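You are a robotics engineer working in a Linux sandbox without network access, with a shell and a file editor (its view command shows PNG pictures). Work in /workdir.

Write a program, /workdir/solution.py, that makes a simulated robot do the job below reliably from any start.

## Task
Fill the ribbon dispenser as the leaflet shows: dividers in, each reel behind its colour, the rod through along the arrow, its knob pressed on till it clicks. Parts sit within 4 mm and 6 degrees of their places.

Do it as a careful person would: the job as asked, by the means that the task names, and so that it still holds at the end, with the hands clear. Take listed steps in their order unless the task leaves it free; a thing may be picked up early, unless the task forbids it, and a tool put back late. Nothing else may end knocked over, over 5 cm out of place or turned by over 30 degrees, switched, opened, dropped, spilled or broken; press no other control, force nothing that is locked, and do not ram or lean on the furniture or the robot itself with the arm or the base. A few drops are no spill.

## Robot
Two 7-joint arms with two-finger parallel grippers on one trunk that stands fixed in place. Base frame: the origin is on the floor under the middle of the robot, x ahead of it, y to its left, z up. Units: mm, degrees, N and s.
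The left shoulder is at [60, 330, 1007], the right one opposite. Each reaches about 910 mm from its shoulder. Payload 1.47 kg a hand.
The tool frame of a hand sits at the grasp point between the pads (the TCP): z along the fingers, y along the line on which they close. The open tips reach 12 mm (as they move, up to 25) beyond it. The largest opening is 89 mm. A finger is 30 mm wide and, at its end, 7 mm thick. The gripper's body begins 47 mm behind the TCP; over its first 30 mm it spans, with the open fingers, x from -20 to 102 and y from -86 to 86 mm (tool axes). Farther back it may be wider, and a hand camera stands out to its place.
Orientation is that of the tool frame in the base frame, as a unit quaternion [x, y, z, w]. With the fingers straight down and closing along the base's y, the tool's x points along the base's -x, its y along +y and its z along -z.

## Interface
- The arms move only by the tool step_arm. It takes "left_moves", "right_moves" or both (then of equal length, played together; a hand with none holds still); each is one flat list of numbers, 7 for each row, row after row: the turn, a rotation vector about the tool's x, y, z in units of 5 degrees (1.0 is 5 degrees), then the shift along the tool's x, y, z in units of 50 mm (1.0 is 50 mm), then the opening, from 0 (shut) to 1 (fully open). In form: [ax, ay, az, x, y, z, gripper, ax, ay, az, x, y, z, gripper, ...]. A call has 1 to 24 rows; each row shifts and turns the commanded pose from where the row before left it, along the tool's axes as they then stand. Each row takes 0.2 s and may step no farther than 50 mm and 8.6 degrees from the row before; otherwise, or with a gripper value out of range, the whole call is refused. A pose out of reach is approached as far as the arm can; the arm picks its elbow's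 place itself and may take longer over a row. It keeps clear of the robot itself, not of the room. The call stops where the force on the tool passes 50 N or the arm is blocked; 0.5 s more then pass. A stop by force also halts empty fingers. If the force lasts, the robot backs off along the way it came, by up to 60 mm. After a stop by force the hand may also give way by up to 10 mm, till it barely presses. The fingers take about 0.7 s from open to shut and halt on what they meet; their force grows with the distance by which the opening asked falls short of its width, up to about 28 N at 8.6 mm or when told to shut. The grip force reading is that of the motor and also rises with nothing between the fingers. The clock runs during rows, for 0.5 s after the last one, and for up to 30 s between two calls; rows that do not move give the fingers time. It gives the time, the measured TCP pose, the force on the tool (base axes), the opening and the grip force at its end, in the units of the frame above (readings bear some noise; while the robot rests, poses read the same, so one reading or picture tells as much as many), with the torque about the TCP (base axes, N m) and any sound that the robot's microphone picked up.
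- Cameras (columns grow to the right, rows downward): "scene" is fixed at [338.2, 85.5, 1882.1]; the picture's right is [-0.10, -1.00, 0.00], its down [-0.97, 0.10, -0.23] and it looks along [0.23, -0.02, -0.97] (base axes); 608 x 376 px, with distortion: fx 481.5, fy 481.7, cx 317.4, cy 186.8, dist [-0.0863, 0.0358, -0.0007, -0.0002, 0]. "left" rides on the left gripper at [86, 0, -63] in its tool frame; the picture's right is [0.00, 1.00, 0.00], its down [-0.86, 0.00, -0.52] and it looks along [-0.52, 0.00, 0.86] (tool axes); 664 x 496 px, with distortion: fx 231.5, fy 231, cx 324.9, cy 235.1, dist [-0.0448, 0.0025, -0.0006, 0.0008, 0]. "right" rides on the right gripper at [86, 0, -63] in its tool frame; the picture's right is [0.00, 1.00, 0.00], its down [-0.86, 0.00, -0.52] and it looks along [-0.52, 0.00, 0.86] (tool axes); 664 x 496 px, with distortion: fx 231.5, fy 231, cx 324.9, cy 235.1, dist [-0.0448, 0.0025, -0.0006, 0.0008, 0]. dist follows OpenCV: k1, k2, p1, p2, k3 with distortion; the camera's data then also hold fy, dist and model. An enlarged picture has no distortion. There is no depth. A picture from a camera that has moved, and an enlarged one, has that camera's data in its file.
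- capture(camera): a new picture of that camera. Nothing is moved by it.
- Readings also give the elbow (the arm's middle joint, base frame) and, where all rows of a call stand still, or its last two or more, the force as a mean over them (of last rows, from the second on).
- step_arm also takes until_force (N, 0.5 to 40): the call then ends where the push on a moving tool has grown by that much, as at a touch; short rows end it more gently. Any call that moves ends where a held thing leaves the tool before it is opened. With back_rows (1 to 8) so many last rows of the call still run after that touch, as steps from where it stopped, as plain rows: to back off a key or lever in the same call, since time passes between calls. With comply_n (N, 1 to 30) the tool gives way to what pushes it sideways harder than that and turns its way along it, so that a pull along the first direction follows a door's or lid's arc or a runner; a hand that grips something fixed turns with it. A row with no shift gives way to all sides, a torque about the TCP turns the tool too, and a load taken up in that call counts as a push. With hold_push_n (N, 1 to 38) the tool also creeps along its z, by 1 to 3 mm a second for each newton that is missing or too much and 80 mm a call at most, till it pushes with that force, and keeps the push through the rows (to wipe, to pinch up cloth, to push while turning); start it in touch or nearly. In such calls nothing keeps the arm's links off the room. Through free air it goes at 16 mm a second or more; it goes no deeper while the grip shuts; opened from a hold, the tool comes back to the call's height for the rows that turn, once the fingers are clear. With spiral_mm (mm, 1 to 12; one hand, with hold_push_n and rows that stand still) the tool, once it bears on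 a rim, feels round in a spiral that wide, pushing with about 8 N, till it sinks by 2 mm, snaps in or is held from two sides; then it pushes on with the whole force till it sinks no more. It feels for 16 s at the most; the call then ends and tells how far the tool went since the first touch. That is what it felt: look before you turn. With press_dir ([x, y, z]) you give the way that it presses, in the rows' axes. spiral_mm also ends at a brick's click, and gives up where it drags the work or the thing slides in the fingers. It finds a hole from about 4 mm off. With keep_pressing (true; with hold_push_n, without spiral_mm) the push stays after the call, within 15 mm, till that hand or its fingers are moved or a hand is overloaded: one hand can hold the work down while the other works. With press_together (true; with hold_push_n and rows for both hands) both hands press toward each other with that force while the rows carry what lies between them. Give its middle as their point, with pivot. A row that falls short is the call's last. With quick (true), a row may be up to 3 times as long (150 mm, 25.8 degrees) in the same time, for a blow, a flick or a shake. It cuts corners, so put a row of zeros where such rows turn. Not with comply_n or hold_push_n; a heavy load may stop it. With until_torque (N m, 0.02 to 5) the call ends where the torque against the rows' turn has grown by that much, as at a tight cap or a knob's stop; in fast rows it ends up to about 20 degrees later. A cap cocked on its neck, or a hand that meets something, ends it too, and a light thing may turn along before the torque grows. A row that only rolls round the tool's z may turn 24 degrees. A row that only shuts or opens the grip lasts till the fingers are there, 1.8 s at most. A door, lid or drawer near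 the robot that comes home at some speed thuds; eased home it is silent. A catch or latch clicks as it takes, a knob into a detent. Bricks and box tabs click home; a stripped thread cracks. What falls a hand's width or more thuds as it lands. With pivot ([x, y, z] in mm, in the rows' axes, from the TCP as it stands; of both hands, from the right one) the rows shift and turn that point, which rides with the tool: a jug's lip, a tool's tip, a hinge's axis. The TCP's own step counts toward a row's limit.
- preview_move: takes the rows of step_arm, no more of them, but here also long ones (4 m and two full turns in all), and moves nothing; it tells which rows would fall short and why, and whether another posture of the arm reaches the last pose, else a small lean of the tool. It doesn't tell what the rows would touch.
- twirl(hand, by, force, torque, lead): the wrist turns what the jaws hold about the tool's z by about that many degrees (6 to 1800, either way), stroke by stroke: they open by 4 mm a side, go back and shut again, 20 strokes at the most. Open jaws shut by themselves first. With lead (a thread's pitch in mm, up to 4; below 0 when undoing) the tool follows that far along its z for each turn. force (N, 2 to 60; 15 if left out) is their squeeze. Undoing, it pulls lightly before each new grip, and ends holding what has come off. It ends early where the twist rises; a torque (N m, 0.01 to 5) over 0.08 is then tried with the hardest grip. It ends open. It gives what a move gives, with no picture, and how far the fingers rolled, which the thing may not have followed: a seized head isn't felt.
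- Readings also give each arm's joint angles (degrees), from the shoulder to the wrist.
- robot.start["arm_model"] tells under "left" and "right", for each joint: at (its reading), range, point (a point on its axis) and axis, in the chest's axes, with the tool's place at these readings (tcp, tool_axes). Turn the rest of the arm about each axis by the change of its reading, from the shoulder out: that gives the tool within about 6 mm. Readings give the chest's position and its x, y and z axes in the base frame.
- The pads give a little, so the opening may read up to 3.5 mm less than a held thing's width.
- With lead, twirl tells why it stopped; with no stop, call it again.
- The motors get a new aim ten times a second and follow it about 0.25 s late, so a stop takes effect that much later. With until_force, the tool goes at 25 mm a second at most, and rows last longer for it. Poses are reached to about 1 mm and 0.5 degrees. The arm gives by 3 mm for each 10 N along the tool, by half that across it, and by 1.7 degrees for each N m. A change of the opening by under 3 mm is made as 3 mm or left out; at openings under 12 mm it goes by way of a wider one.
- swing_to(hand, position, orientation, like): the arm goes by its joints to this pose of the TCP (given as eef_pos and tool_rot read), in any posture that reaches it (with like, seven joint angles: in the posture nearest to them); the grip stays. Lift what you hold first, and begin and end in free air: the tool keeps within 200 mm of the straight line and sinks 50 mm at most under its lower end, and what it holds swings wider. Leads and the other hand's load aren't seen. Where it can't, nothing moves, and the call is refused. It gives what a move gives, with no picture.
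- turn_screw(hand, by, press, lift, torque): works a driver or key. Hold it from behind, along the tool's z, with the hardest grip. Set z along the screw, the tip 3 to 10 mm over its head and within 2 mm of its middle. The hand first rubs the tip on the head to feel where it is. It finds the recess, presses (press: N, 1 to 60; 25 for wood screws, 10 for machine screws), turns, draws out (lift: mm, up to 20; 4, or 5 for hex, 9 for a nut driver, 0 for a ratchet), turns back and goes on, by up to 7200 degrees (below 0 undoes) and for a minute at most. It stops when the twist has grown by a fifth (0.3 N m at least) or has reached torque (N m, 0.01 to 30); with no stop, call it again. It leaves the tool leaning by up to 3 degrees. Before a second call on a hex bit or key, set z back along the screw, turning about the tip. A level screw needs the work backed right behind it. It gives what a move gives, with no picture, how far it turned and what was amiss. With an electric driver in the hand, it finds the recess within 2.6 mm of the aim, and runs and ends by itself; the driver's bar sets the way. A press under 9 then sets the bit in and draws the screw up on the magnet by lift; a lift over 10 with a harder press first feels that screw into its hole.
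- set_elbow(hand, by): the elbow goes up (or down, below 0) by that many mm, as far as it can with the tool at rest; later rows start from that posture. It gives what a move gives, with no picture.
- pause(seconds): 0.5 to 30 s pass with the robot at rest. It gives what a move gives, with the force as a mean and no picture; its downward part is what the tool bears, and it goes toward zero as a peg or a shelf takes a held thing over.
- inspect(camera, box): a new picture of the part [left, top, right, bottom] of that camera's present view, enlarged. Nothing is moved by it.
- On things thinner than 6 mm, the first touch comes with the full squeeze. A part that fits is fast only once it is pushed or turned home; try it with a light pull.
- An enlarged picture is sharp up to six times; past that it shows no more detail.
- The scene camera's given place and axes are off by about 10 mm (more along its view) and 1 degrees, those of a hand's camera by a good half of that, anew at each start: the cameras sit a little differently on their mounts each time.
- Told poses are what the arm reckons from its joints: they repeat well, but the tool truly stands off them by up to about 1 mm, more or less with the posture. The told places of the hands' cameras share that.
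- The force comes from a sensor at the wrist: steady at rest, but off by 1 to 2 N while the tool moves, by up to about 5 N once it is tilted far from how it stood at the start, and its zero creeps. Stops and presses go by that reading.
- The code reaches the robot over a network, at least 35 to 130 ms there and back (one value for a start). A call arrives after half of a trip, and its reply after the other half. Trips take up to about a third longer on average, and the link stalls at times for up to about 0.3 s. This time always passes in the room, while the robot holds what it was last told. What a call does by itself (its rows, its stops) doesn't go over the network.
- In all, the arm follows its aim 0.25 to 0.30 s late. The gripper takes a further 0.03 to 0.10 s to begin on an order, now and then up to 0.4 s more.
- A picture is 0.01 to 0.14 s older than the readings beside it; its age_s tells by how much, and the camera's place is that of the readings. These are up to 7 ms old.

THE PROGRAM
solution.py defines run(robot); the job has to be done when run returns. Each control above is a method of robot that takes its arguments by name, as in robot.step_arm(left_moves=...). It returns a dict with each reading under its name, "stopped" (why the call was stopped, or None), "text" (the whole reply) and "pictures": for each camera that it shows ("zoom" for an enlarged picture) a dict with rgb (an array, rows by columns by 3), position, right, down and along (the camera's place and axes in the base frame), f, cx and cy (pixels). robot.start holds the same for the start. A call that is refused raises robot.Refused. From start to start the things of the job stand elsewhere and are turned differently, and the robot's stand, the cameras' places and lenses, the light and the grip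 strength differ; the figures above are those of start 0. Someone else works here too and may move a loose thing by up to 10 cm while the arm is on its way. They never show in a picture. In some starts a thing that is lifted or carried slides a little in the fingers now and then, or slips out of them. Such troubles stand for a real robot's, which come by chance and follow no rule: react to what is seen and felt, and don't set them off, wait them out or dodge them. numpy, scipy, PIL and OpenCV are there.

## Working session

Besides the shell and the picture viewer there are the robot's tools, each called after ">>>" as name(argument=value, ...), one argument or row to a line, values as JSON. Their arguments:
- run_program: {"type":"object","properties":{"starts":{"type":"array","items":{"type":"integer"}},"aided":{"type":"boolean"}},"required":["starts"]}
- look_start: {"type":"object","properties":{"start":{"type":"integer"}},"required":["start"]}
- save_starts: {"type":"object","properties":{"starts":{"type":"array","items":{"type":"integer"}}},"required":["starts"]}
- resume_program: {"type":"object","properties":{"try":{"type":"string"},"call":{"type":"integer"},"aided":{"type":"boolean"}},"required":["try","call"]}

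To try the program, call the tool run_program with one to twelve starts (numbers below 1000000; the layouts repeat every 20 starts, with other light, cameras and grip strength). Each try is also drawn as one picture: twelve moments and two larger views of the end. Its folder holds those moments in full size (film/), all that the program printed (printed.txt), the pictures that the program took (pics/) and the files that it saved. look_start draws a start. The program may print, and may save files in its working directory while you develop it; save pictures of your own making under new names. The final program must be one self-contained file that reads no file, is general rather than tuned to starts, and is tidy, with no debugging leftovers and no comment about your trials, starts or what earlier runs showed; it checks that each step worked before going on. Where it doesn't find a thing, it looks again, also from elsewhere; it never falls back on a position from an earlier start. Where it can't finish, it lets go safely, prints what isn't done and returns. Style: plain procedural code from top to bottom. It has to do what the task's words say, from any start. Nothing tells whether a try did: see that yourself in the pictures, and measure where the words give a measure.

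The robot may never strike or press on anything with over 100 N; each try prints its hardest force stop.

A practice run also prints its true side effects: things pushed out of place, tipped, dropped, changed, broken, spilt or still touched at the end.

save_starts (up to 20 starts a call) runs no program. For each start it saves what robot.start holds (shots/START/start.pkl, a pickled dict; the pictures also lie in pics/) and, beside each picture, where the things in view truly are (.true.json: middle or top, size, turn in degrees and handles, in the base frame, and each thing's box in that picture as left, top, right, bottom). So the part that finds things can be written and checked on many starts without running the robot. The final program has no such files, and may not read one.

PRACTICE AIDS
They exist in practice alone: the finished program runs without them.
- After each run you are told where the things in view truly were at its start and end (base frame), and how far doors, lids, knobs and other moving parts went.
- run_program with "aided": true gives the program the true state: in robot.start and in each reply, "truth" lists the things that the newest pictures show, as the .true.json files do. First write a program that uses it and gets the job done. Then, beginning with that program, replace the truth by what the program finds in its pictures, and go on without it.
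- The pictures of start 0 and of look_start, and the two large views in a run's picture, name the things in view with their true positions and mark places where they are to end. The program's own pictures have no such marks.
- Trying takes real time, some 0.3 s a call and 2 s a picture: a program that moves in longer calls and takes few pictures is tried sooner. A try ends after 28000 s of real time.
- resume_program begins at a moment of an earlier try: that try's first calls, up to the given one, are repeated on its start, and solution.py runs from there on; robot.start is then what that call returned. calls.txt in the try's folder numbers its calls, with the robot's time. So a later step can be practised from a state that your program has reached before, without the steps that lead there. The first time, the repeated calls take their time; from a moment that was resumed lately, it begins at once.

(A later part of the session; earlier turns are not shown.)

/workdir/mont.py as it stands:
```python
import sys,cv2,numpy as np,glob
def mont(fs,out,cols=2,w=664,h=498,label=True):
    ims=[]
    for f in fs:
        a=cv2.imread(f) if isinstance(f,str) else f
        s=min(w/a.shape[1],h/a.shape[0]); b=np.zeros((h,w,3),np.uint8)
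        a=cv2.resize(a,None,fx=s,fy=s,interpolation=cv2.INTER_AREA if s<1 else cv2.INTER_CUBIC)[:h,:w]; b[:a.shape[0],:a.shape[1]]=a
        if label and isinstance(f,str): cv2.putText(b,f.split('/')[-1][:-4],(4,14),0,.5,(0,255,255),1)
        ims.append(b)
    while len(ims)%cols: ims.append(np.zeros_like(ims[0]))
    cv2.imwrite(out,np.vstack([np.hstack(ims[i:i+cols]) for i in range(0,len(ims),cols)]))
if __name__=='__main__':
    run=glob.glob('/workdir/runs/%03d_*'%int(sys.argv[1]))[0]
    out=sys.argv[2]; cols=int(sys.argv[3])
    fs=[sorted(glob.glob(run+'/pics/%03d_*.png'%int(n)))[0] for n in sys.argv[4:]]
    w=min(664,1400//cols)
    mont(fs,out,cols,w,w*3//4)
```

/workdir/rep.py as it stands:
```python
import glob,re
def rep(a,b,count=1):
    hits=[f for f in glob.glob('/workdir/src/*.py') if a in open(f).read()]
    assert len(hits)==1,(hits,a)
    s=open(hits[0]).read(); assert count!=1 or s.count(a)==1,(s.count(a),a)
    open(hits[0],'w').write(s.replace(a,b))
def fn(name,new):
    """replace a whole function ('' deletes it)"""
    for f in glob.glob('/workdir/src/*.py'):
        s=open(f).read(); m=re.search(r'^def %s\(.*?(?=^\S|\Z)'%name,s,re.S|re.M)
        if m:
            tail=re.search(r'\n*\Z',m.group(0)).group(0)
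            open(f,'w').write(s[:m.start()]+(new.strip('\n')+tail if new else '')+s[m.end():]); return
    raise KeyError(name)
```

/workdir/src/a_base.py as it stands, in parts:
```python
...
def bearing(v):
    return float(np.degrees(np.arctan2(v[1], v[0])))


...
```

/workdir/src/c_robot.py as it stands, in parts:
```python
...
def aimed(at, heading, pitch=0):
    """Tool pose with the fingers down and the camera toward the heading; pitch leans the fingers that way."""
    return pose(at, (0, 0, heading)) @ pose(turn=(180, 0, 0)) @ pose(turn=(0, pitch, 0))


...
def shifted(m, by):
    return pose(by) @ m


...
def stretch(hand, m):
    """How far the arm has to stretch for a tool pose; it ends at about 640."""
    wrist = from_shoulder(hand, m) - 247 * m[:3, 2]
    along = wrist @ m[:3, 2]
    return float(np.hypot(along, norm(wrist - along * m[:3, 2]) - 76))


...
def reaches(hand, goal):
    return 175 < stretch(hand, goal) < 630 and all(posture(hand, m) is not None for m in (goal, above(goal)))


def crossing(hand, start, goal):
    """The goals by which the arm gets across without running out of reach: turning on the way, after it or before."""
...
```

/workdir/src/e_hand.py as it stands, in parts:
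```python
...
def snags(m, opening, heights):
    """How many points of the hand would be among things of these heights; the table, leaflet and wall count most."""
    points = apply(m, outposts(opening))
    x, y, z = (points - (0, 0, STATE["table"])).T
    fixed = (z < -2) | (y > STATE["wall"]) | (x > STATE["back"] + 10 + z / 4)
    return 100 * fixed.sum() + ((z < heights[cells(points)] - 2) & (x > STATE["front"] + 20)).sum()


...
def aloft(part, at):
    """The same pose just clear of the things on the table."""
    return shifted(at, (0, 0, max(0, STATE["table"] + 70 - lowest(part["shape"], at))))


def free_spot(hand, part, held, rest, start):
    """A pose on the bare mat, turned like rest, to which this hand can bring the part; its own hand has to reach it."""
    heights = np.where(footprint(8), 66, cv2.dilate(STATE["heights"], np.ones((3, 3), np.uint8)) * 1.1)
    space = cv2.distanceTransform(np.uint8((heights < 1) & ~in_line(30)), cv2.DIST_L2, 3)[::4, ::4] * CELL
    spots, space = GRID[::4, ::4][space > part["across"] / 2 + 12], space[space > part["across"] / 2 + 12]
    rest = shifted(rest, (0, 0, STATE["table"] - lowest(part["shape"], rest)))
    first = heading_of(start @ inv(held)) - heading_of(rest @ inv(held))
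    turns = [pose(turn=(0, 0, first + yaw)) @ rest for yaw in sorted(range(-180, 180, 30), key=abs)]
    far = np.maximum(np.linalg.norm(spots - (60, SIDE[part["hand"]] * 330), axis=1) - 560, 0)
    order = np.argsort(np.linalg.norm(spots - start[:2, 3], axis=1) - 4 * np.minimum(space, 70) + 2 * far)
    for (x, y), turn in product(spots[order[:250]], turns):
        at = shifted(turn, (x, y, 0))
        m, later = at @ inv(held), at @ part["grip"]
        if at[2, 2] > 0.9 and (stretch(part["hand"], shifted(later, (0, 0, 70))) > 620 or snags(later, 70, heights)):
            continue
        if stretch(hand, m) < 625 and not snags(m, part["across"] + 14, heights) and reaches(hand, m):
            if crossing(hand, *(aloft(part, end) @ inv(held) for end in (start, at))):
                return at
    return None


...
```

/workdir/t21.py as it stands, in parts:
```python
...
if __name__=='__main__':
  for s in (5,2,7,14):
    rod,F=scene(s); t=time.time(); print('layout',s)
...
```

```bash
cd /workdir; python - <<'E'
from rep import *
rep('''        m, later = at @ inv(held), at @ part["grip"]
        if at[2, 2] > 0.9 and (stretch(part["hand"], shifted(later, (0, 0, 70))) > 620 or snags(later, 70, heights)):
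            continue
        if stretch(hand, m) < 625 and not snags(m, part["across"] + 14, heights) and reaches(hand, m):
            if crossing(hand, *(aloft(part, end) @ inv(held) for end in (start, at))):
                return at
''','''        later = at @ part["grip"] if at[2, 2] > 0.9 else aimed(at[:3, 3] + (0, 0, 24), bearing(-at[:3, 2]), 35)
        holds = ((hand, at @ inv(held)), (part["hand"], later))
        if all(max(stretch(h, m), stretch(h, shifted(m, (0, 0, 70)))) < 622 for h, m in holds):
            if all(not snags(m, part["across"] + 14, heights) and reaches(h, m) for h, m in holds):
                if crossing(hand, *(aloft(part, end) @ inv(held) for end in (start, at))):
                    return at
''')
rep('''    """A pose on the bare mat, turned like rest, to which this hand can bring the part; its own hand has to reach it."""''','''    """A pose on the bare mat, tilted like rest, to which this hand can bring the part, and where its own hand can
    take it again, upright or so as to stand it up."""''')
E
sed -i 's/for s in (5,2,7,14)/for s in (5,7,14,16,4)/' t21.py; python t21.py | tr '|' '\n' | grep -E "layout|LOOP|NONE|^ +[0-9]+s"
```

```text
layout 5
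  9s
layout 7
  10s
layout 14
  9s
layout 16
  9s
layout 4
  8s
```

```bash
cd /workdir; ls; wc -l src/*; cat dev.py; cat devrun.py; cat lg.sh; cat res.py
```

```text
__pycache__
cal_fing.pkl
cal_frames.pkl
cal_mounts.pkl
dev.py
devrun.py
frame_x.npy
ft.py
ft2.py
g_fing.pkl
g_fing.py
g_frame.py
g_parts.py
geo.py
gfit.py
lg.sh
lib0.py
lib1.py
lint.py
m1.py
mont.py
my
pics
rep.py
res.py
runs
shots
solution.py
src
src_planA
start0
t1.py
t10.py
t11.py
t12.py
t13.py
t14.py
t15.py
t16.py
t17.py
t18.py
t19.py
t2.py
t20.py
t21.py
t3.py
t4.py
t5.py
t6.py
t7.py
t8.py
t9.py
tchk.py
tcol.py
treach.py
  115 src/a_base.py
   73 src/a_model.py
  151 src/b_fit.py
  245 src/c_robot.py
  245 src/d_find.py
  228 src/e_hand.py
  242 src/f_steps.py
   58 src/z_run.py
 1357 total
"""development helpers: loads src/*.py into one namespace"""
import glob,pickle,sys,time,types,os,linecache
from mont import mont
def source(): return ''.join(open(f).read() for f in sorted(glob.glob('/workdir/src/*.py')))
sol=types.ModuleType('sol'); _s=source(); linecache.cache['sol']=(len(_s),None,_s.splitlines(True),'sol'); exec(compile(_s,'sol','exec'),sol.__dict__)
globals().update({k:v for k,v in sol.__dict__.items() if not k.startswith('__')})
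np.set_printoptions(precision=2,suppress=True,linewidth=200)
def overlay(v,items,scale=1):
    a=np.clip(v['rgb'],0,255).astype(np.uint8)[...,::-1].copy()
    if scale!=1: a=cv2.resize(a,None,fx=scale,fy=scale,interpolation=cv2.INTER_CUBIC)
    for s,M,*o in items:
        P,u,n,out=sol.seen_edges(v,s,M,list(o[0] if o else [])+list(v.get('hidden by',[])))
        for p,m,k in zip(u,n,out):
            t=m[::-1]*[1,-1]*1.5; p=(p+.5)*scale-.5
            cv2.line(a,tuple(((p-t)*16).astype(int)),tuple(((p+t)*16).astype(int)),(255,0,255) if k else (255,255,0),1,cv2.LINE_AA,4)
    return a
def fmt(M): return '[%.1f %.1f %.1f|%.1f %.1f %.1f]'%(*M[:3,3],*Rotation.from_matrix(M[:3,:3]).as_euler('xyz',degrees=True))
def fmte(M): return '[%.2f %.2f %.2f|%.2f %.2f %.2f]'%(*M[:3,3],*turn_of(M))
D={'n':0,'fit':0,'truth':[],'f':None,'views':{}}
def log(*a):
    if D['f'] is None: D['f']=open('log.txt','w',buffering=1)
    print(*a,file=D['f'])
def name_of(s): return next((k for k in('FRAME','DIVIDER','REEL','ROD','KNOB') if getattr(sol,k) is s),'shape')
def caller():
    return next(sys._getframe(k).f_code.co_name for k in range(3,9) if sys._getframe(k).f_code.co_name not in('go','steer','f','jaws','move'))
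def hook():
    import warnings; warnings.simplefilter('ignore'); cv2.setNumThreads(1)
    o=dict(sol.__dict__); os.makedirs('ov',exist_ok=True)
    def call(name,**kw):
        r=o['call'](name,**kw); D['n']+=1
        if r.get('truth') is not None and r.get('pictures'): 
            D['truth']=r['truth']; K=D.setdefault('known',[])
            for t in r['truth']:
                same=[k for k in K if k[0]==t['name']]; c=np.array(t['centre']); row=[t['name'],c,t.get('yaw'),t.get('tilt')]
                k=min(same,key=lambda k:norm(k[1]-c)) if same else None
                if k is None or norm(k[1]-c)>4:
                    if k is not None and 'divider' not in t['name']: K[:]=[u for u in K if u is not k]
                    K.append(row); log('   TRUE',D['n'],t['name'],t['centre'],t.get('yaw'),t.get('tilt'),'new' if k is None else 'was %s'%k[1])
        if r.get('stopped') or 'sound' in r.get('text','').lower() or 'heard' in r.get('text','').lower(): log('   ! call',D['n'],r.get('stopped'),[l for l in r['text'].splitlines() if 'sound' in l.lower() or 'heard' in l.lower()])
        return r
    def move(hand,*goals,**kw):
        ok=o['move'](hand,*goals,**kw); M=tool(hand); j=reading(hand,'joint angles')
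        e=''
        if goals: e='err %s %s'%(M[:3,3]-goals[-1][:3,3],turn_of(M@inv(goals[-1])))
        log(' c%d %s %s:'%(D['n'],caller(),hand[0]),M[:3,3].round(1),'h%.0f'%wrap(heading_of(M)),e,'w',reading(hand,'gripper_width'),'F',reading(hand,'ft_force'),'j',np.round(j).astype(int),'' if ok else 'STOP')
        return ok
    def look(hand,*a,**kw):
        v=o['look'](hand,*a,**kw); v['n']=D['n']; v['truth']=D['truth']; v['hand']=hand
        pickle.dump({**v,'rgb':cv2.imencode('.png',np.clip(v['rgb'],0,255).round().astype(np.uint8))[1],'hsv':None,'tints':{},'state':{k:STATE.get(k) for k in('front','back','wall','table','frame','middle','workplace')},'seated':[(p['name'],p['kind'],p['seat']) for p in STATE['seated'].values()],'tool':tool(hand),'w':reading(hand,'gripper_width')},open('ov/%03d.pkl'%D['n'],'wb'))
        return v
    def fit(sights,at,freedom,colour,spreads,others=()):
        M,q=o['fit'](sights,at,freedom,colour,spreads,others); who=sys._getframe(1).f_code.co_name
        who=sys._getframe(2).f_code.co_name if who in('<genexpr>','fit_frame') else who
        if who in('best_fit','recognise'): return M,q
        if who=='check': D.setdefault('chk',[]).append('%.2f/%.1f'%(q,norm((inv(at)@M)[:3,3]))); return M,q
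        return report(who,sights,at,colour,others,M,q)
    def best_fit(sights,guesses,freedom,colour,others=()):
        M,q=o['best_fit'](sights,guesses,freedom,colour,others); return report(sys._getframe(1).f_code.co_name,sights,guesses[0],colour,others,M,q)
    def recognise(views,part,poses):
        M,q=o['recognise'](views,part,poses); return report('recognise',[(v,part['shape']) for v in views],poses[0],part['colour'],sol.assembly(part['name']),M,q)
    def report(who,sights,at,colour,others,M,q):
        D['fit']+=1; nm=name_of(sights[0][1])
        key={'FRAME':'frame','DIVIDER':'divider','REEL':colour+' satin','ROD':'ribbon rod','KNOB':'knob'}.get(nm,'?')
        c=apply(M,[(0,0,-8) if nm=='FRAME' else (0,0,-3) if nm=='DIVIDER' else (118.5,0,0) if nm=='ROD' else (0,0,0)])[0]
        T=sorted([t for t in sights[-1][0].get('truth') or [] if key in t['name']],key=lambda t:norm(t['centre']-c))
        log(' fit%d %s %s pics %s q%.2f'%(D['fit'],who,nm,[v['n'] for v,_ in sights],q),fmt(M),'moved',fmte(inv(at)@M),('vs truth %s yaw %s tilt %s'%((c-T[0]['centre']).round(1),T[0].get('yaw'),T[0].get('tilt'))) if T else '')
        for v,s in sights: cv2.imwrite('ov/f%03d_%03d.jpg'%(D['fit'],v['n']),overlay(v,[(s,M,others)]))
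        return M,q
    sol.call,sol.move,sol.look,sol.fit,sol.best_fit,sol.recognise=call,move,look,fit,best_fit,recognise
    def loud(*a): print(*a); log('PRINT',*a)
    sol.print=loud
    def traced(n):
        def f(*a,**k):
            log('>>',n,*[x['name'] if isinstance(x,dict) and 'name' in x else x for x in a if isinstance(x,(str,dict))]); r=o[n](*a,**k)
            if n=='read_label': log('<<',n,r)
            if n=='check': log('<< check',len(STATE['seated'])-1,*D.pop('chk',[]))
            if n=='survey': log('<<',[(k,round(STATE[k])) for k in('front','back','wall')])
            if n in('workplace','free_spot','find','face_hole'): log('<<',n,None if r is None else fmt(r))
            return r
        return f
    for n in('survey','find','read_label','workplace','move_frame','check','insert_divider','insert_reel','insert_rod','clear_line','take','free_spot','put_down','let_go','face_hole','start_rod','press_knob'): setattr(sol,n,traced(n))
    globals().update(call=call,move=move,look=look,fit=fit)
def loadview(run,n):
    v=pickle.load(open('%s/ov/%03d.pkl'%(run,n),'rb')); v['rgb']=cv2.imdecode(v['rgb'],1).astype(np.float32)
    v['hsv']=cv2.cvtColor(cv2.GaussianBlur(v['rgb'],(0,0),.9)/255,cv2.COLOR_RGB2HSV); v['size']=np.array(v['rgb'].shape[1::-1]); return v
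import sys; sys.path.insert(0,'/workdir')
import dev; dev.hook()
def run(robot): dev.sol.run(robot)
#!/bin/bash
# lg.sh RUN START FROM TO : compact log
awk "/$3/,/${4:-ZZZZ}/" /workdir/runs/$(printf %03d $1)_start$2/log.txt | grep -v -E '^ c[0-9]+ (travel|calibrate|release) ' | sed 's/the force on the tool changed.*got/F/; s/ j \[.*\]//; s/\] \[[^]]*\] w/] w/; s/ moved \[[^]]*\]//; s/ vs truth/ vs/; s/  */ /g' | cut -c1-${W:-170}
"""summary of a run from the logs"""
import sys,glob,re
for d in sorted(glob.glob('/workdir/runs/%03d_*'%int(sys.argv[1])),key=lambda d:int(d.split('start')[1])):
    L=open(d+'/log.txt').read()
    print(d.split('_')[1],open(d+'/calls.txt').read().splitlines()[-1].split()[:2],re.findall(r'PRINT (.*)',L))
```

```bash
cd /workdir; cat src/a_base.py src/a_model.py src/b_fit.py
```

```text
from itertools import product

import cv2
import numpy as np
from scipy.optimize import linear_sum_assignment
from scipy.spatial import ConvexHull
from scipy.spatial.transform import Rotation


# ---------------------------------------------------------------- poses and shapes

def pose(at=(0, 0, 0), turn=(0, 0, 0)):
    """4 x 4 pose from a place (mm) and a rotation vector (degrees)."""
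    m = np.eye(4)
    m[:3, :3] = cv2.Rodrigues(np.radians(np.array(turn, float)))[0]
    m[:3, 3] = at
    return m


def inv(m):
    return np.linalg.inv(m)


def apply(m, points):
    return np.asarray(points, float) @ m[:3, :3].T + m[:3, 3]


def turn_of(m):
    return Rotation.from_matrix(m[:3, :3]).as_rotvec(degrees=True)


def norm(v):
    return float(np.linalg.norm(v))


def unit(v):
    return np.asarray(v, float) / np.maximum(np.linalg.norm(v, axis=-1, keepdims=True), 1e-9)


def wrap(angle):
    return (angle + 180) % 360 - 180


def bearing(v):
    return float(np.degrees(np.arctan2(v[1], v[0])))


def lean_of(axis):
    """The angle between a direction and straight up."""
    return float(np.degrees(np.arccos(np.clip(axis[2], -1, 1))))


def solid(corners, gap):
    """Convex body. Each edge sample is a row: point, direction and the normals of the two faces."""
    corners = np.array(corners, float)
    hull = ConvexHull(corners)
    edges = []
    for i, face in enumerate(hull.simplices):
        for k, j in enumerate(hull.neighbors[i]):
            n1, n2 = hull.equations[i, :3], hull.equations[j, :3]
            if j > i and n1 @ n2 < 0.99999:
                a, b = corners[np.delete(face, k)]
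                count = max(1, int(norm(b - a) / gap))
                edges += [[*(a + (b - a) * (t + 0.5) / count), *unit(b - a), *n1, *n2] for t in range(count)]
    return {"corners": [corners], "planes": [np.unique(hull.equations.round(5), axis=0)], "edges": np.array(edges)}


def prism(x0, x1, outline, gap):
    return solid([(x, y, z) for x in (x0, x1) for y, z in outline], gap)


def block(x0, x1, y0, y1, z0, z1, gap=5):
    return prism(x0, x1, [(y0, z0), (y1, z0), (y1, z1), (y0, z1)], gap)


def lathe(profile, gap):
    """Round body about x from (x, radius) pairs."""
    angles = np.arange(32) * np.pi / 16
    return solid([(x, r * np.cos(a), r * np.sin(a)) for x, r in profile for a in angles], gap)


def rim(x, radius, facing):
    """The edge of a round hole about x."""
    rows = [[x, radius * np.cos(a), radius * np.sin(a), 0, -np.sin(a), np.cos(a), facing, 0, 0,
             0, -np.cos(a), -np.sin(a)] for a in np.arange(16) * np.pi / 8]
    return {"corners": [], "planes": [], "edges": np.array(rows)}


def join(*parts):
    """One shape from several, less the edges where they meet."""
    edges = []
    for part in parts:
        free = np.ones(len(part["edges"]), bool)
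        for planes in (p for other in parts if other is not part and part["planes"] for p in other["planes"]):
            free &= (part["edges"][:, :3] @ planes[:, :3].T + planes[:, 3]).max(1) > 0.02
        edges.append(part["edges"][free])
    return {"corners": [c for part in parts for c in part["corners"]],
            "planes": [p for part in parts for p in part["planes"]], "edges": np.vstack(edges)}


def lowest(shape, at):
    return float(apply(at, np.vstack(shape["corners"]))[:, 2].min())


def blocked(shape, points, eye):
    """Which points the shape hides from the eye, all in the shape's own axes."""
    hidden = np.zeros(len(points), bool)
    for planes in shape["planes"]:
        a = points @ planes[:, :3].T + planes[:, 3] + 0.05
        b = planes[:, :3] @ eye + planes[:, 3] + 0.05
        t = a / np.where(a == b, 1e-9, a - b)
        enter = np.where((a > 0) & (b <= 0), t, 0).max(1)
        leave = np.where((a <= 0) & (b > 0), t, 1).min(1)
        hidden |= (enter < leave) & ~((a > 0) & (b > 0)).any(1)
    return hidden


def gripper(opening):
    """The fingers as the hand's camera sees them, and the front edge of the gripper's body."""
    z = tip_reach(opening)
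    parts = []
    for side in (-1, 1):
        y = side * opening / 2
        pad = [(k * x, y + side * t, z - back) for t in (0.05, 2) for k in (-1, 1)
               for x, back in ((14.6, 1.8), (12.8, 0), (14.6, 35.5), (12.8, 37.3))]
        back = join(block(-16, 16, y + side * 2, y + side * 7, z - 39, z - 1.4, 1.5),
                    block(-7.8, 7.8, y + side * 7, y + side * 14, z - 39, z - 10.2, 1.5))
        back["edges"] = back["edges"][back["edges"][:, 2] > z - 27]
        parts += [solid(pad, 1.5), back]
    body = np.array([[24.45, y, -46.5, 0, 1, 0, 0, 0, -1, -1, 0, 0] for y in range(-22, 23, 2)])
    return join(*parts, {"corners": [], "planes": [], "edges": body})


def bulk(opening):
    """What a hand hides from view, with a little to spare."""
    z = tip_reach(opening)
    parts = [block(-38, 26, -55, 55, -260, -45, 999)]
    for side in (-1, 1):
        y = side * opening / 2
        parts += [block(-16.8, 16.8, y - side * 0.3, y + side * 8, z - 42, z + 0.8, 999),
                  solid([(x, y + side * t, z - 9.5) for x in (-9, 9) for t in (2, 15)]
                        + [(x, side * t, -46) for x in (-19, 19) for t in (2 + opening / 5, 66 + opening / 4)], 999)]
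    return {"planes": [planes for part in parts for planes in part["planes"]]}


def outposts(opening):
    """The points of a hand that would meet something first: finger tips, links, body, camera and wrist."""
    z, y = tip_reach(opening), opening / 2
    half = [(x, y + t, z) for x in (-15, 0, 15) for t in (1, 7)] + [(x, y + 14, z - 11) for x in (-9, 9)]
    half += [(x, 64 + y / 2, -47) for x in (-20, 20)]
    half += [(102, 25, -47), (102, 25, -85), (-45, 45, -120), (-50, 50, -250)]
    return np.array(half + [(x, -y, z) for x, y, z in half])


def tip_reach(opening):
    """How far the finger tips stand beyond the TCP; the fingers swing on 55 mm links."""
    return float(np.sqrt(55 ** 2 - (opening / 2 - 9) ** 2) - 30.95)


# The parts. Each has its origin on the rod's line, x along that line and z up.
AXIS = 36
HALF = 120
SLOTS = (-76, -38, 0, 38, 76)
BAYS = (-95, -57, -19, 19, 57, 95)
ROD_LENGTH = 254.5
FRAME = join(
    block(-120, 120, -37, 37, -36, -26, 6),
    *[prism(k * 112, k * 120, [(-37, -26), (37, -26), (37, 6), (21, 20), (-21, 20), (-37, 6)], 4) for k in (-1, 1)],
    *[block(-112, 112, k * 32, k * 37, -26, -10.5, 6) for k in (-1, 1)],
    *[block(max(x - 16.5, -112), x + 16.5 + (x > 90) / 2, k * 27.5, k * 32, -26, -11, 4)
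      for x in BAYS for k in (-1, 1)],
    *[rim(k * x, 4.5, k * facing) for x, facing in ((112, -1), (120, 1)) for k in (-1, 1)])
DIVIDER = join(prism(-2, 2, [(-28.7, -26), (28.7, -26), (30.9, -23.8), (30.9, 6), (15, 20), (-15, 20), (-30.9, 6),
                             (-30.9, -23.8)], 1.3), rim(-2, 5.5, -1), rim(2, 5.5, 1))
REEL = join(lathe([(-10, 26), (-9, 26)], 2), lathe([(-9, 23.5), (9, 23.5)], 2), lathe([(9, 26), (10, 26)], 2),
            *[rim(k * 10, r, k) for k in (-1, 1) for r in (9, 14)])
ROD = join(lathe([(-18, 9), (-16, 11), (-1, 11), (0, 10)], 1.5),
           lathe([(0, 4), (ROD_LENGTH - 5.5, 4), (ROD_LENGTH, 1.8)], 3))
KNOB = join(lathe([(-9.5, 10), (-8.5, 11), (7.5, 11), (9.5, 9)], 1.2), rim(-9.5, 4.9, -1))

# Colours as hue, the doubt in it, and the least and the most saturation.
COLOURS = {"mat": (157, 14, 0.15, 0.5), "wood": (36, 8.5, 0.2, 0.68), "brown": (20.5, 7, 0.18, 0.8),
           "timber": (29, 15, 0.18, 0.68), "red": (-3, 11, 0.42, 1.2), "orange": (25, 10, 0.57, 1.2),
           "yellow": (52, 13, 0.48, 1.2), "green": (131, 12, 0.33, 1.2), "blue": (219, 16, 0.32, 1.2),
           "purple": (270, 20, 0.26, 1.2)}
MAT = np.float32([0.69, 1, 0.871])
RIBBONS = ("red", "orange", "yellow", "green", "blue", "purple")
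ABOUT = pose(turn=(0, 0, 180))


# ---------------------------------------------------------------- fitting shapes to pictures

COARSE = (5, 3, 2, 1.3, 0.8, 0.5, 0.3, 0.25)
FINE = (0.8, 0.5, 0.3, 0.25, 0.2)


def project(view, points):
    local = apply(inv(view["camera"]), points)
    return local[..., :2] / np.maximum(local[..., 2:], 1.0) * view["f"] + view["centre"]


def on_level(view, pixels, height):
    """Where the rays through these pixels meet a level plane."""
    flat = (np.asarray(pixels, float) - view["centre"]) / view["f"]
    rays = np.concatenate([flat, np.ones_like(flat[..., :1])], -1) @ view["camera"][:3, :3].T
    eye = view["camera"][:3, 3]
    return eye + rays * (height - eye[2]) / np.minimum(rays[..., 2:], -0.05)


def sample(image, pixels):
    pixels = pixels.astype(np.float32)
    return cv2.remap(image, pixels[..., 0], pixels[..., 1], cv2.INTER_LINEAR, borderMode=cv2.BORDER_REPLICATE)


def tint(view, colour):
    """How surely each pixel has that colour, from 0 to 1. Brown is yellower in the shade; orange is more vivid."""
    if colour not in view["tints"]:
        hue, saturation, value = cv2.split(view["hsv"])
        if colour == "black":
            sure = (0.36 - value) / 0.12
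        elif colour == "frame":
            sure = np.maximum(tint(view, "wood"), 0.7 * (1 - tint(view, "mat")) * (1 - tint(view, "black")))
        else:
            middle, width, least, most = COLOURS[colour]
            vivid = (saturation + 0.4 * value - 0.82) / 0.06
            hue = hue - 20 * np.maximum(0.4 - value, 0) if colour == "brown" else hue
            sure = np.minimum((width - abs(wrap(hue - middle))) / 3, (saturation - least) / 0.06)
            sure = np.minimum(sure, (most - saturation) / 0.06)
            sure = np.minimum(sure, {"brown": -vivid, "orange": vivid}.get(colour, 1)) + 0.5
        view["tints"][colour] = np.clip(sure, 0, 1).astype(np.float32)
    return view["tints"][colour]


def seen_edges(view, shape, at, others):
    """The shape's edge points in view, their pixels, outward normals there, and which lie on its outline."""
    eye = apply(inv(at), view["camera"][:3, 3])
    edges = shape["edges"]
    sight = unit(eye - edges[:, :3])
    front1, front2 = (edges[:, 6:9] * sight).sum(1), (edges[:, 9:] * sight).sum(1)
    sharp = (edges[:, 6:9] * edges[:, 9:]).sum(1) < 0.9
    pixels = project(view, apply(at, edges[:, :3]))
    height, width = view["rgb"].shape[:2]
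    keep = ((front1 * front2 <= 0) | (sharp & (front1 > 0))) & (abs((edges[:, 3:6] * sight).sum(1)) < 0.97)
    keep &= (pixels > 4).all(1) & (pixels < (width - 5, height - 5)).all(1)
    keep[keep] = ~blocked(shape, edges[keep, :3], eye)
    for other, where in others:
        into = inv(where) @ at
        keep[keep] = ~blocked(other, apply(into, edges[keep, :3]), apply(into, eye))
    edges, sight, pixels = edges[keep], sight[keep], pixels[keep]
    out = unit(np.cross(edges[:, 3:6], sight))
    out *= np.where((out * (edges[:, 6:9] + edges[:, 9:])).sum(1) < 0, -1, 1)[:, None]
    outline = ~blocked(shape, eye + 3 * (edges[:, :3] + 0.4 * out - eye), eye)
    normals = unit(project(view, apply(at, edges[:, :3] + 0.1 * edges[:, 3:6])) - pixels)[:, ::-1] * (1, -1)
    away = project(view, apply(at, edges[:, :3] + 0.1 * out)) - pixels
    return edges[:, :3], pixels, normals * np.where((normals * away).sum(1) < 0, -1, 1)[:, None], outline


def match_edges(view, shape, at, colour, spread, others):
    """For each edge point, how many pixels off the picture shows that edge, and how clearly."""
    points, pixels, normals, outline = seen_edges(view, shape, at, others)
    keep = outline | (spread < 1.1)
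    if keep.sum() < 4:
        return None
    points, pixels, normals, outline = points[keep], pixels[keep], normals[keep], outline[keep]
    zoom = view["f"] / np.median(np.linalg.norm(apply(at, points) - view["camera"][:3, 3], axis=1))
    width = max(spread * zoom, 1.0)
    steps = np.arange(-int(2.5 * width) - 5, int(2.5 * width) + 6)
    line = pixels[:, None] + normals[:, None] * steps[:, None]
    along = (normals[:, ::-1] * (1, -1))[:, None]
    rgb = sum(sample(view["rgb"], line + k * along) for k in (-1.5, 0, 1.5)) / 3
    slope = np.linalg.norm(rgb[:, 4:-2] - rgb[:, 2:-4], axis=2)
    clear = slope / (slope + 0.06 * (rgb[:, 3:-3].mean(2) + 30))
    own, mat = sample(tint(view, colour), line), sample(tint(view, "mat"), line)
    contrast = np.maximum(own[:, :-6] - own[:, 6:], 0.6 * (mat[:, 6:] - mat[:, :-6]) * (colour != "frame"))
    clear *= np.where(outline[:, None], 0.15 + np.clip(contrast, 0, 0.85), 0.6)
    clear[:, 1:-1] *= (slope[:, 1:-1] >= slope[:, 2:]) & (slope[:, 1:-1] > slope[:, :-2])
    best = 1 + (clear * np.exp(-0.5 * (steps[3:-3] / width) ** 2))[:, 1:-1].argmax(1)
    rows = np.arange(len(points))
    a, b, c = (slope[rows, best + k] for k in (-1, 0, 1))
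    offset = steps[3:-3][best] + np.clip(0.5 * (a - c) / np.minimum(a - 2 * b + c, -1e-6), -0.5, 0.5)
    return {"points": points, "pixels": pixels, "normals": normals, "outline": outline, "offset": offset,
            "clear": clear[rows, best], "width": np.full(len(rows), width), "zoom": np.full(len(rows), zoom)}


def fit(sights, at, freedom, colour, spreads, others=()):
    """Refine a pose from (view, shape) pairs. Freedom is the doubt in its own x, y, z, then in the turns about them.
    Gives the pose and the share of its outline that the pictures bear out."""
    freedom = np.maximum(np.array(freedom, float), 1e-4)
    x = np.zeros(6)
    for spread in spreads:
        now = at @ pose(x[:3], x[3:])
        nudged = [at @ pose(y[:3], y[3:]) for y in x + 0.01 * np.eye(6)]
        found = []
        for view, shape in sights:
            m = match_edges(view, shape, now, colour, spread, [*others, *view["hidden by"]])
            if m:
                m["rate"] = np.stack([((project(view, apply(n, m["points"])) - m["pixels"]) * m["normals"]).sum(1)
                                      for n in nudged], 1) / 0.01
                found.append(m)
        if not found:
            return now, 0.0
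        m = {key: np.concatenate([f[key] for f in found]) for key in found[0]}
        step = np.zeros(6)
        for cut in (2.5, 1.5, 1.0, 0.8, 0.8, 0.8):
            miss = m["offset"] - m["rate"] @ step
            weight = m["clear"] ** 2 / (1 + (miss / (cut * m["width"])) ** 2) ** 2 / m["width"] ** 2
            normal = m["rate"].T @ (m["rate"] * weight[:, None]) + np.diag(freedom ** -2)
            step = np.linalg.solve(normal, m["rate"].T @ (weight * m["offset"]) - x / freedom ** 2)
        x += step
    good = (m["clear"] > 0.25) & (abs(miss) < np.maximum(0.6 * m["zoom"], 1.2))
    return at @ pose(x[:3], x[3:]), float(good[m["outline"]].sum() / max(m["outline"].sum(), 8))


def best_fit(sights, tries, freedom, colour, others=()):
    """The best fit from several guesses; a later guess has to be clearly better."""
    fits = [fit(sights, guess, freedom, colour, COARSE, others) for guess in tries]
    return next(f for f in fits if f[1] >= max(share for _, share in fits) - 0.04)


def silhouette(view, shape, at, corner, size):
    mask = np.zeros(size[::-1], np.uint8)
    for corners in shape["corners"]:
        outline = cv2.convexHull(np.int32(16 * (project(view, apply(at, corners)) - corner)))
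        cv2.fillConvexPoly(mask, outline, 1, shift=4)
    return mask


def likeness(view, image, shape, at, reach):
    """Slide the shape level, by up to reach pixels, to where its silhouette best covers the image's bright part."""
    pixels = project(view, apply(at, np.vstack(shape["corners"])))
    corner = pixels.min(0).astype(int) - 4
    size = np.minimum(pixels.max(0).astype(int) + 6 - corner, 500)
    inner = silhouette(view, shape, at, corner, size)
    ring = cv2.dilate(inner, np.ones((7, 7), np.uint8)) - inner
    window = cv2.warpAffine(image, np.float32(np.c_[np.eye(2), reach - corner]), tuple(size + 2 * reach))
    pattern = np.float32(inner / max(inner.sum(), 1) - ring / max(ring.sum(), 1))
    _, score, _, place = cv2.minMaxLoc(cv2.matchTemplate(window, pattern, cv2.TM_CCORR))
    origin = project(view, at[:3, 3]) + place - reach
    return score, pose(on_level(view, origin, at[2, 3]) - at[:3, 3]) @ at
```

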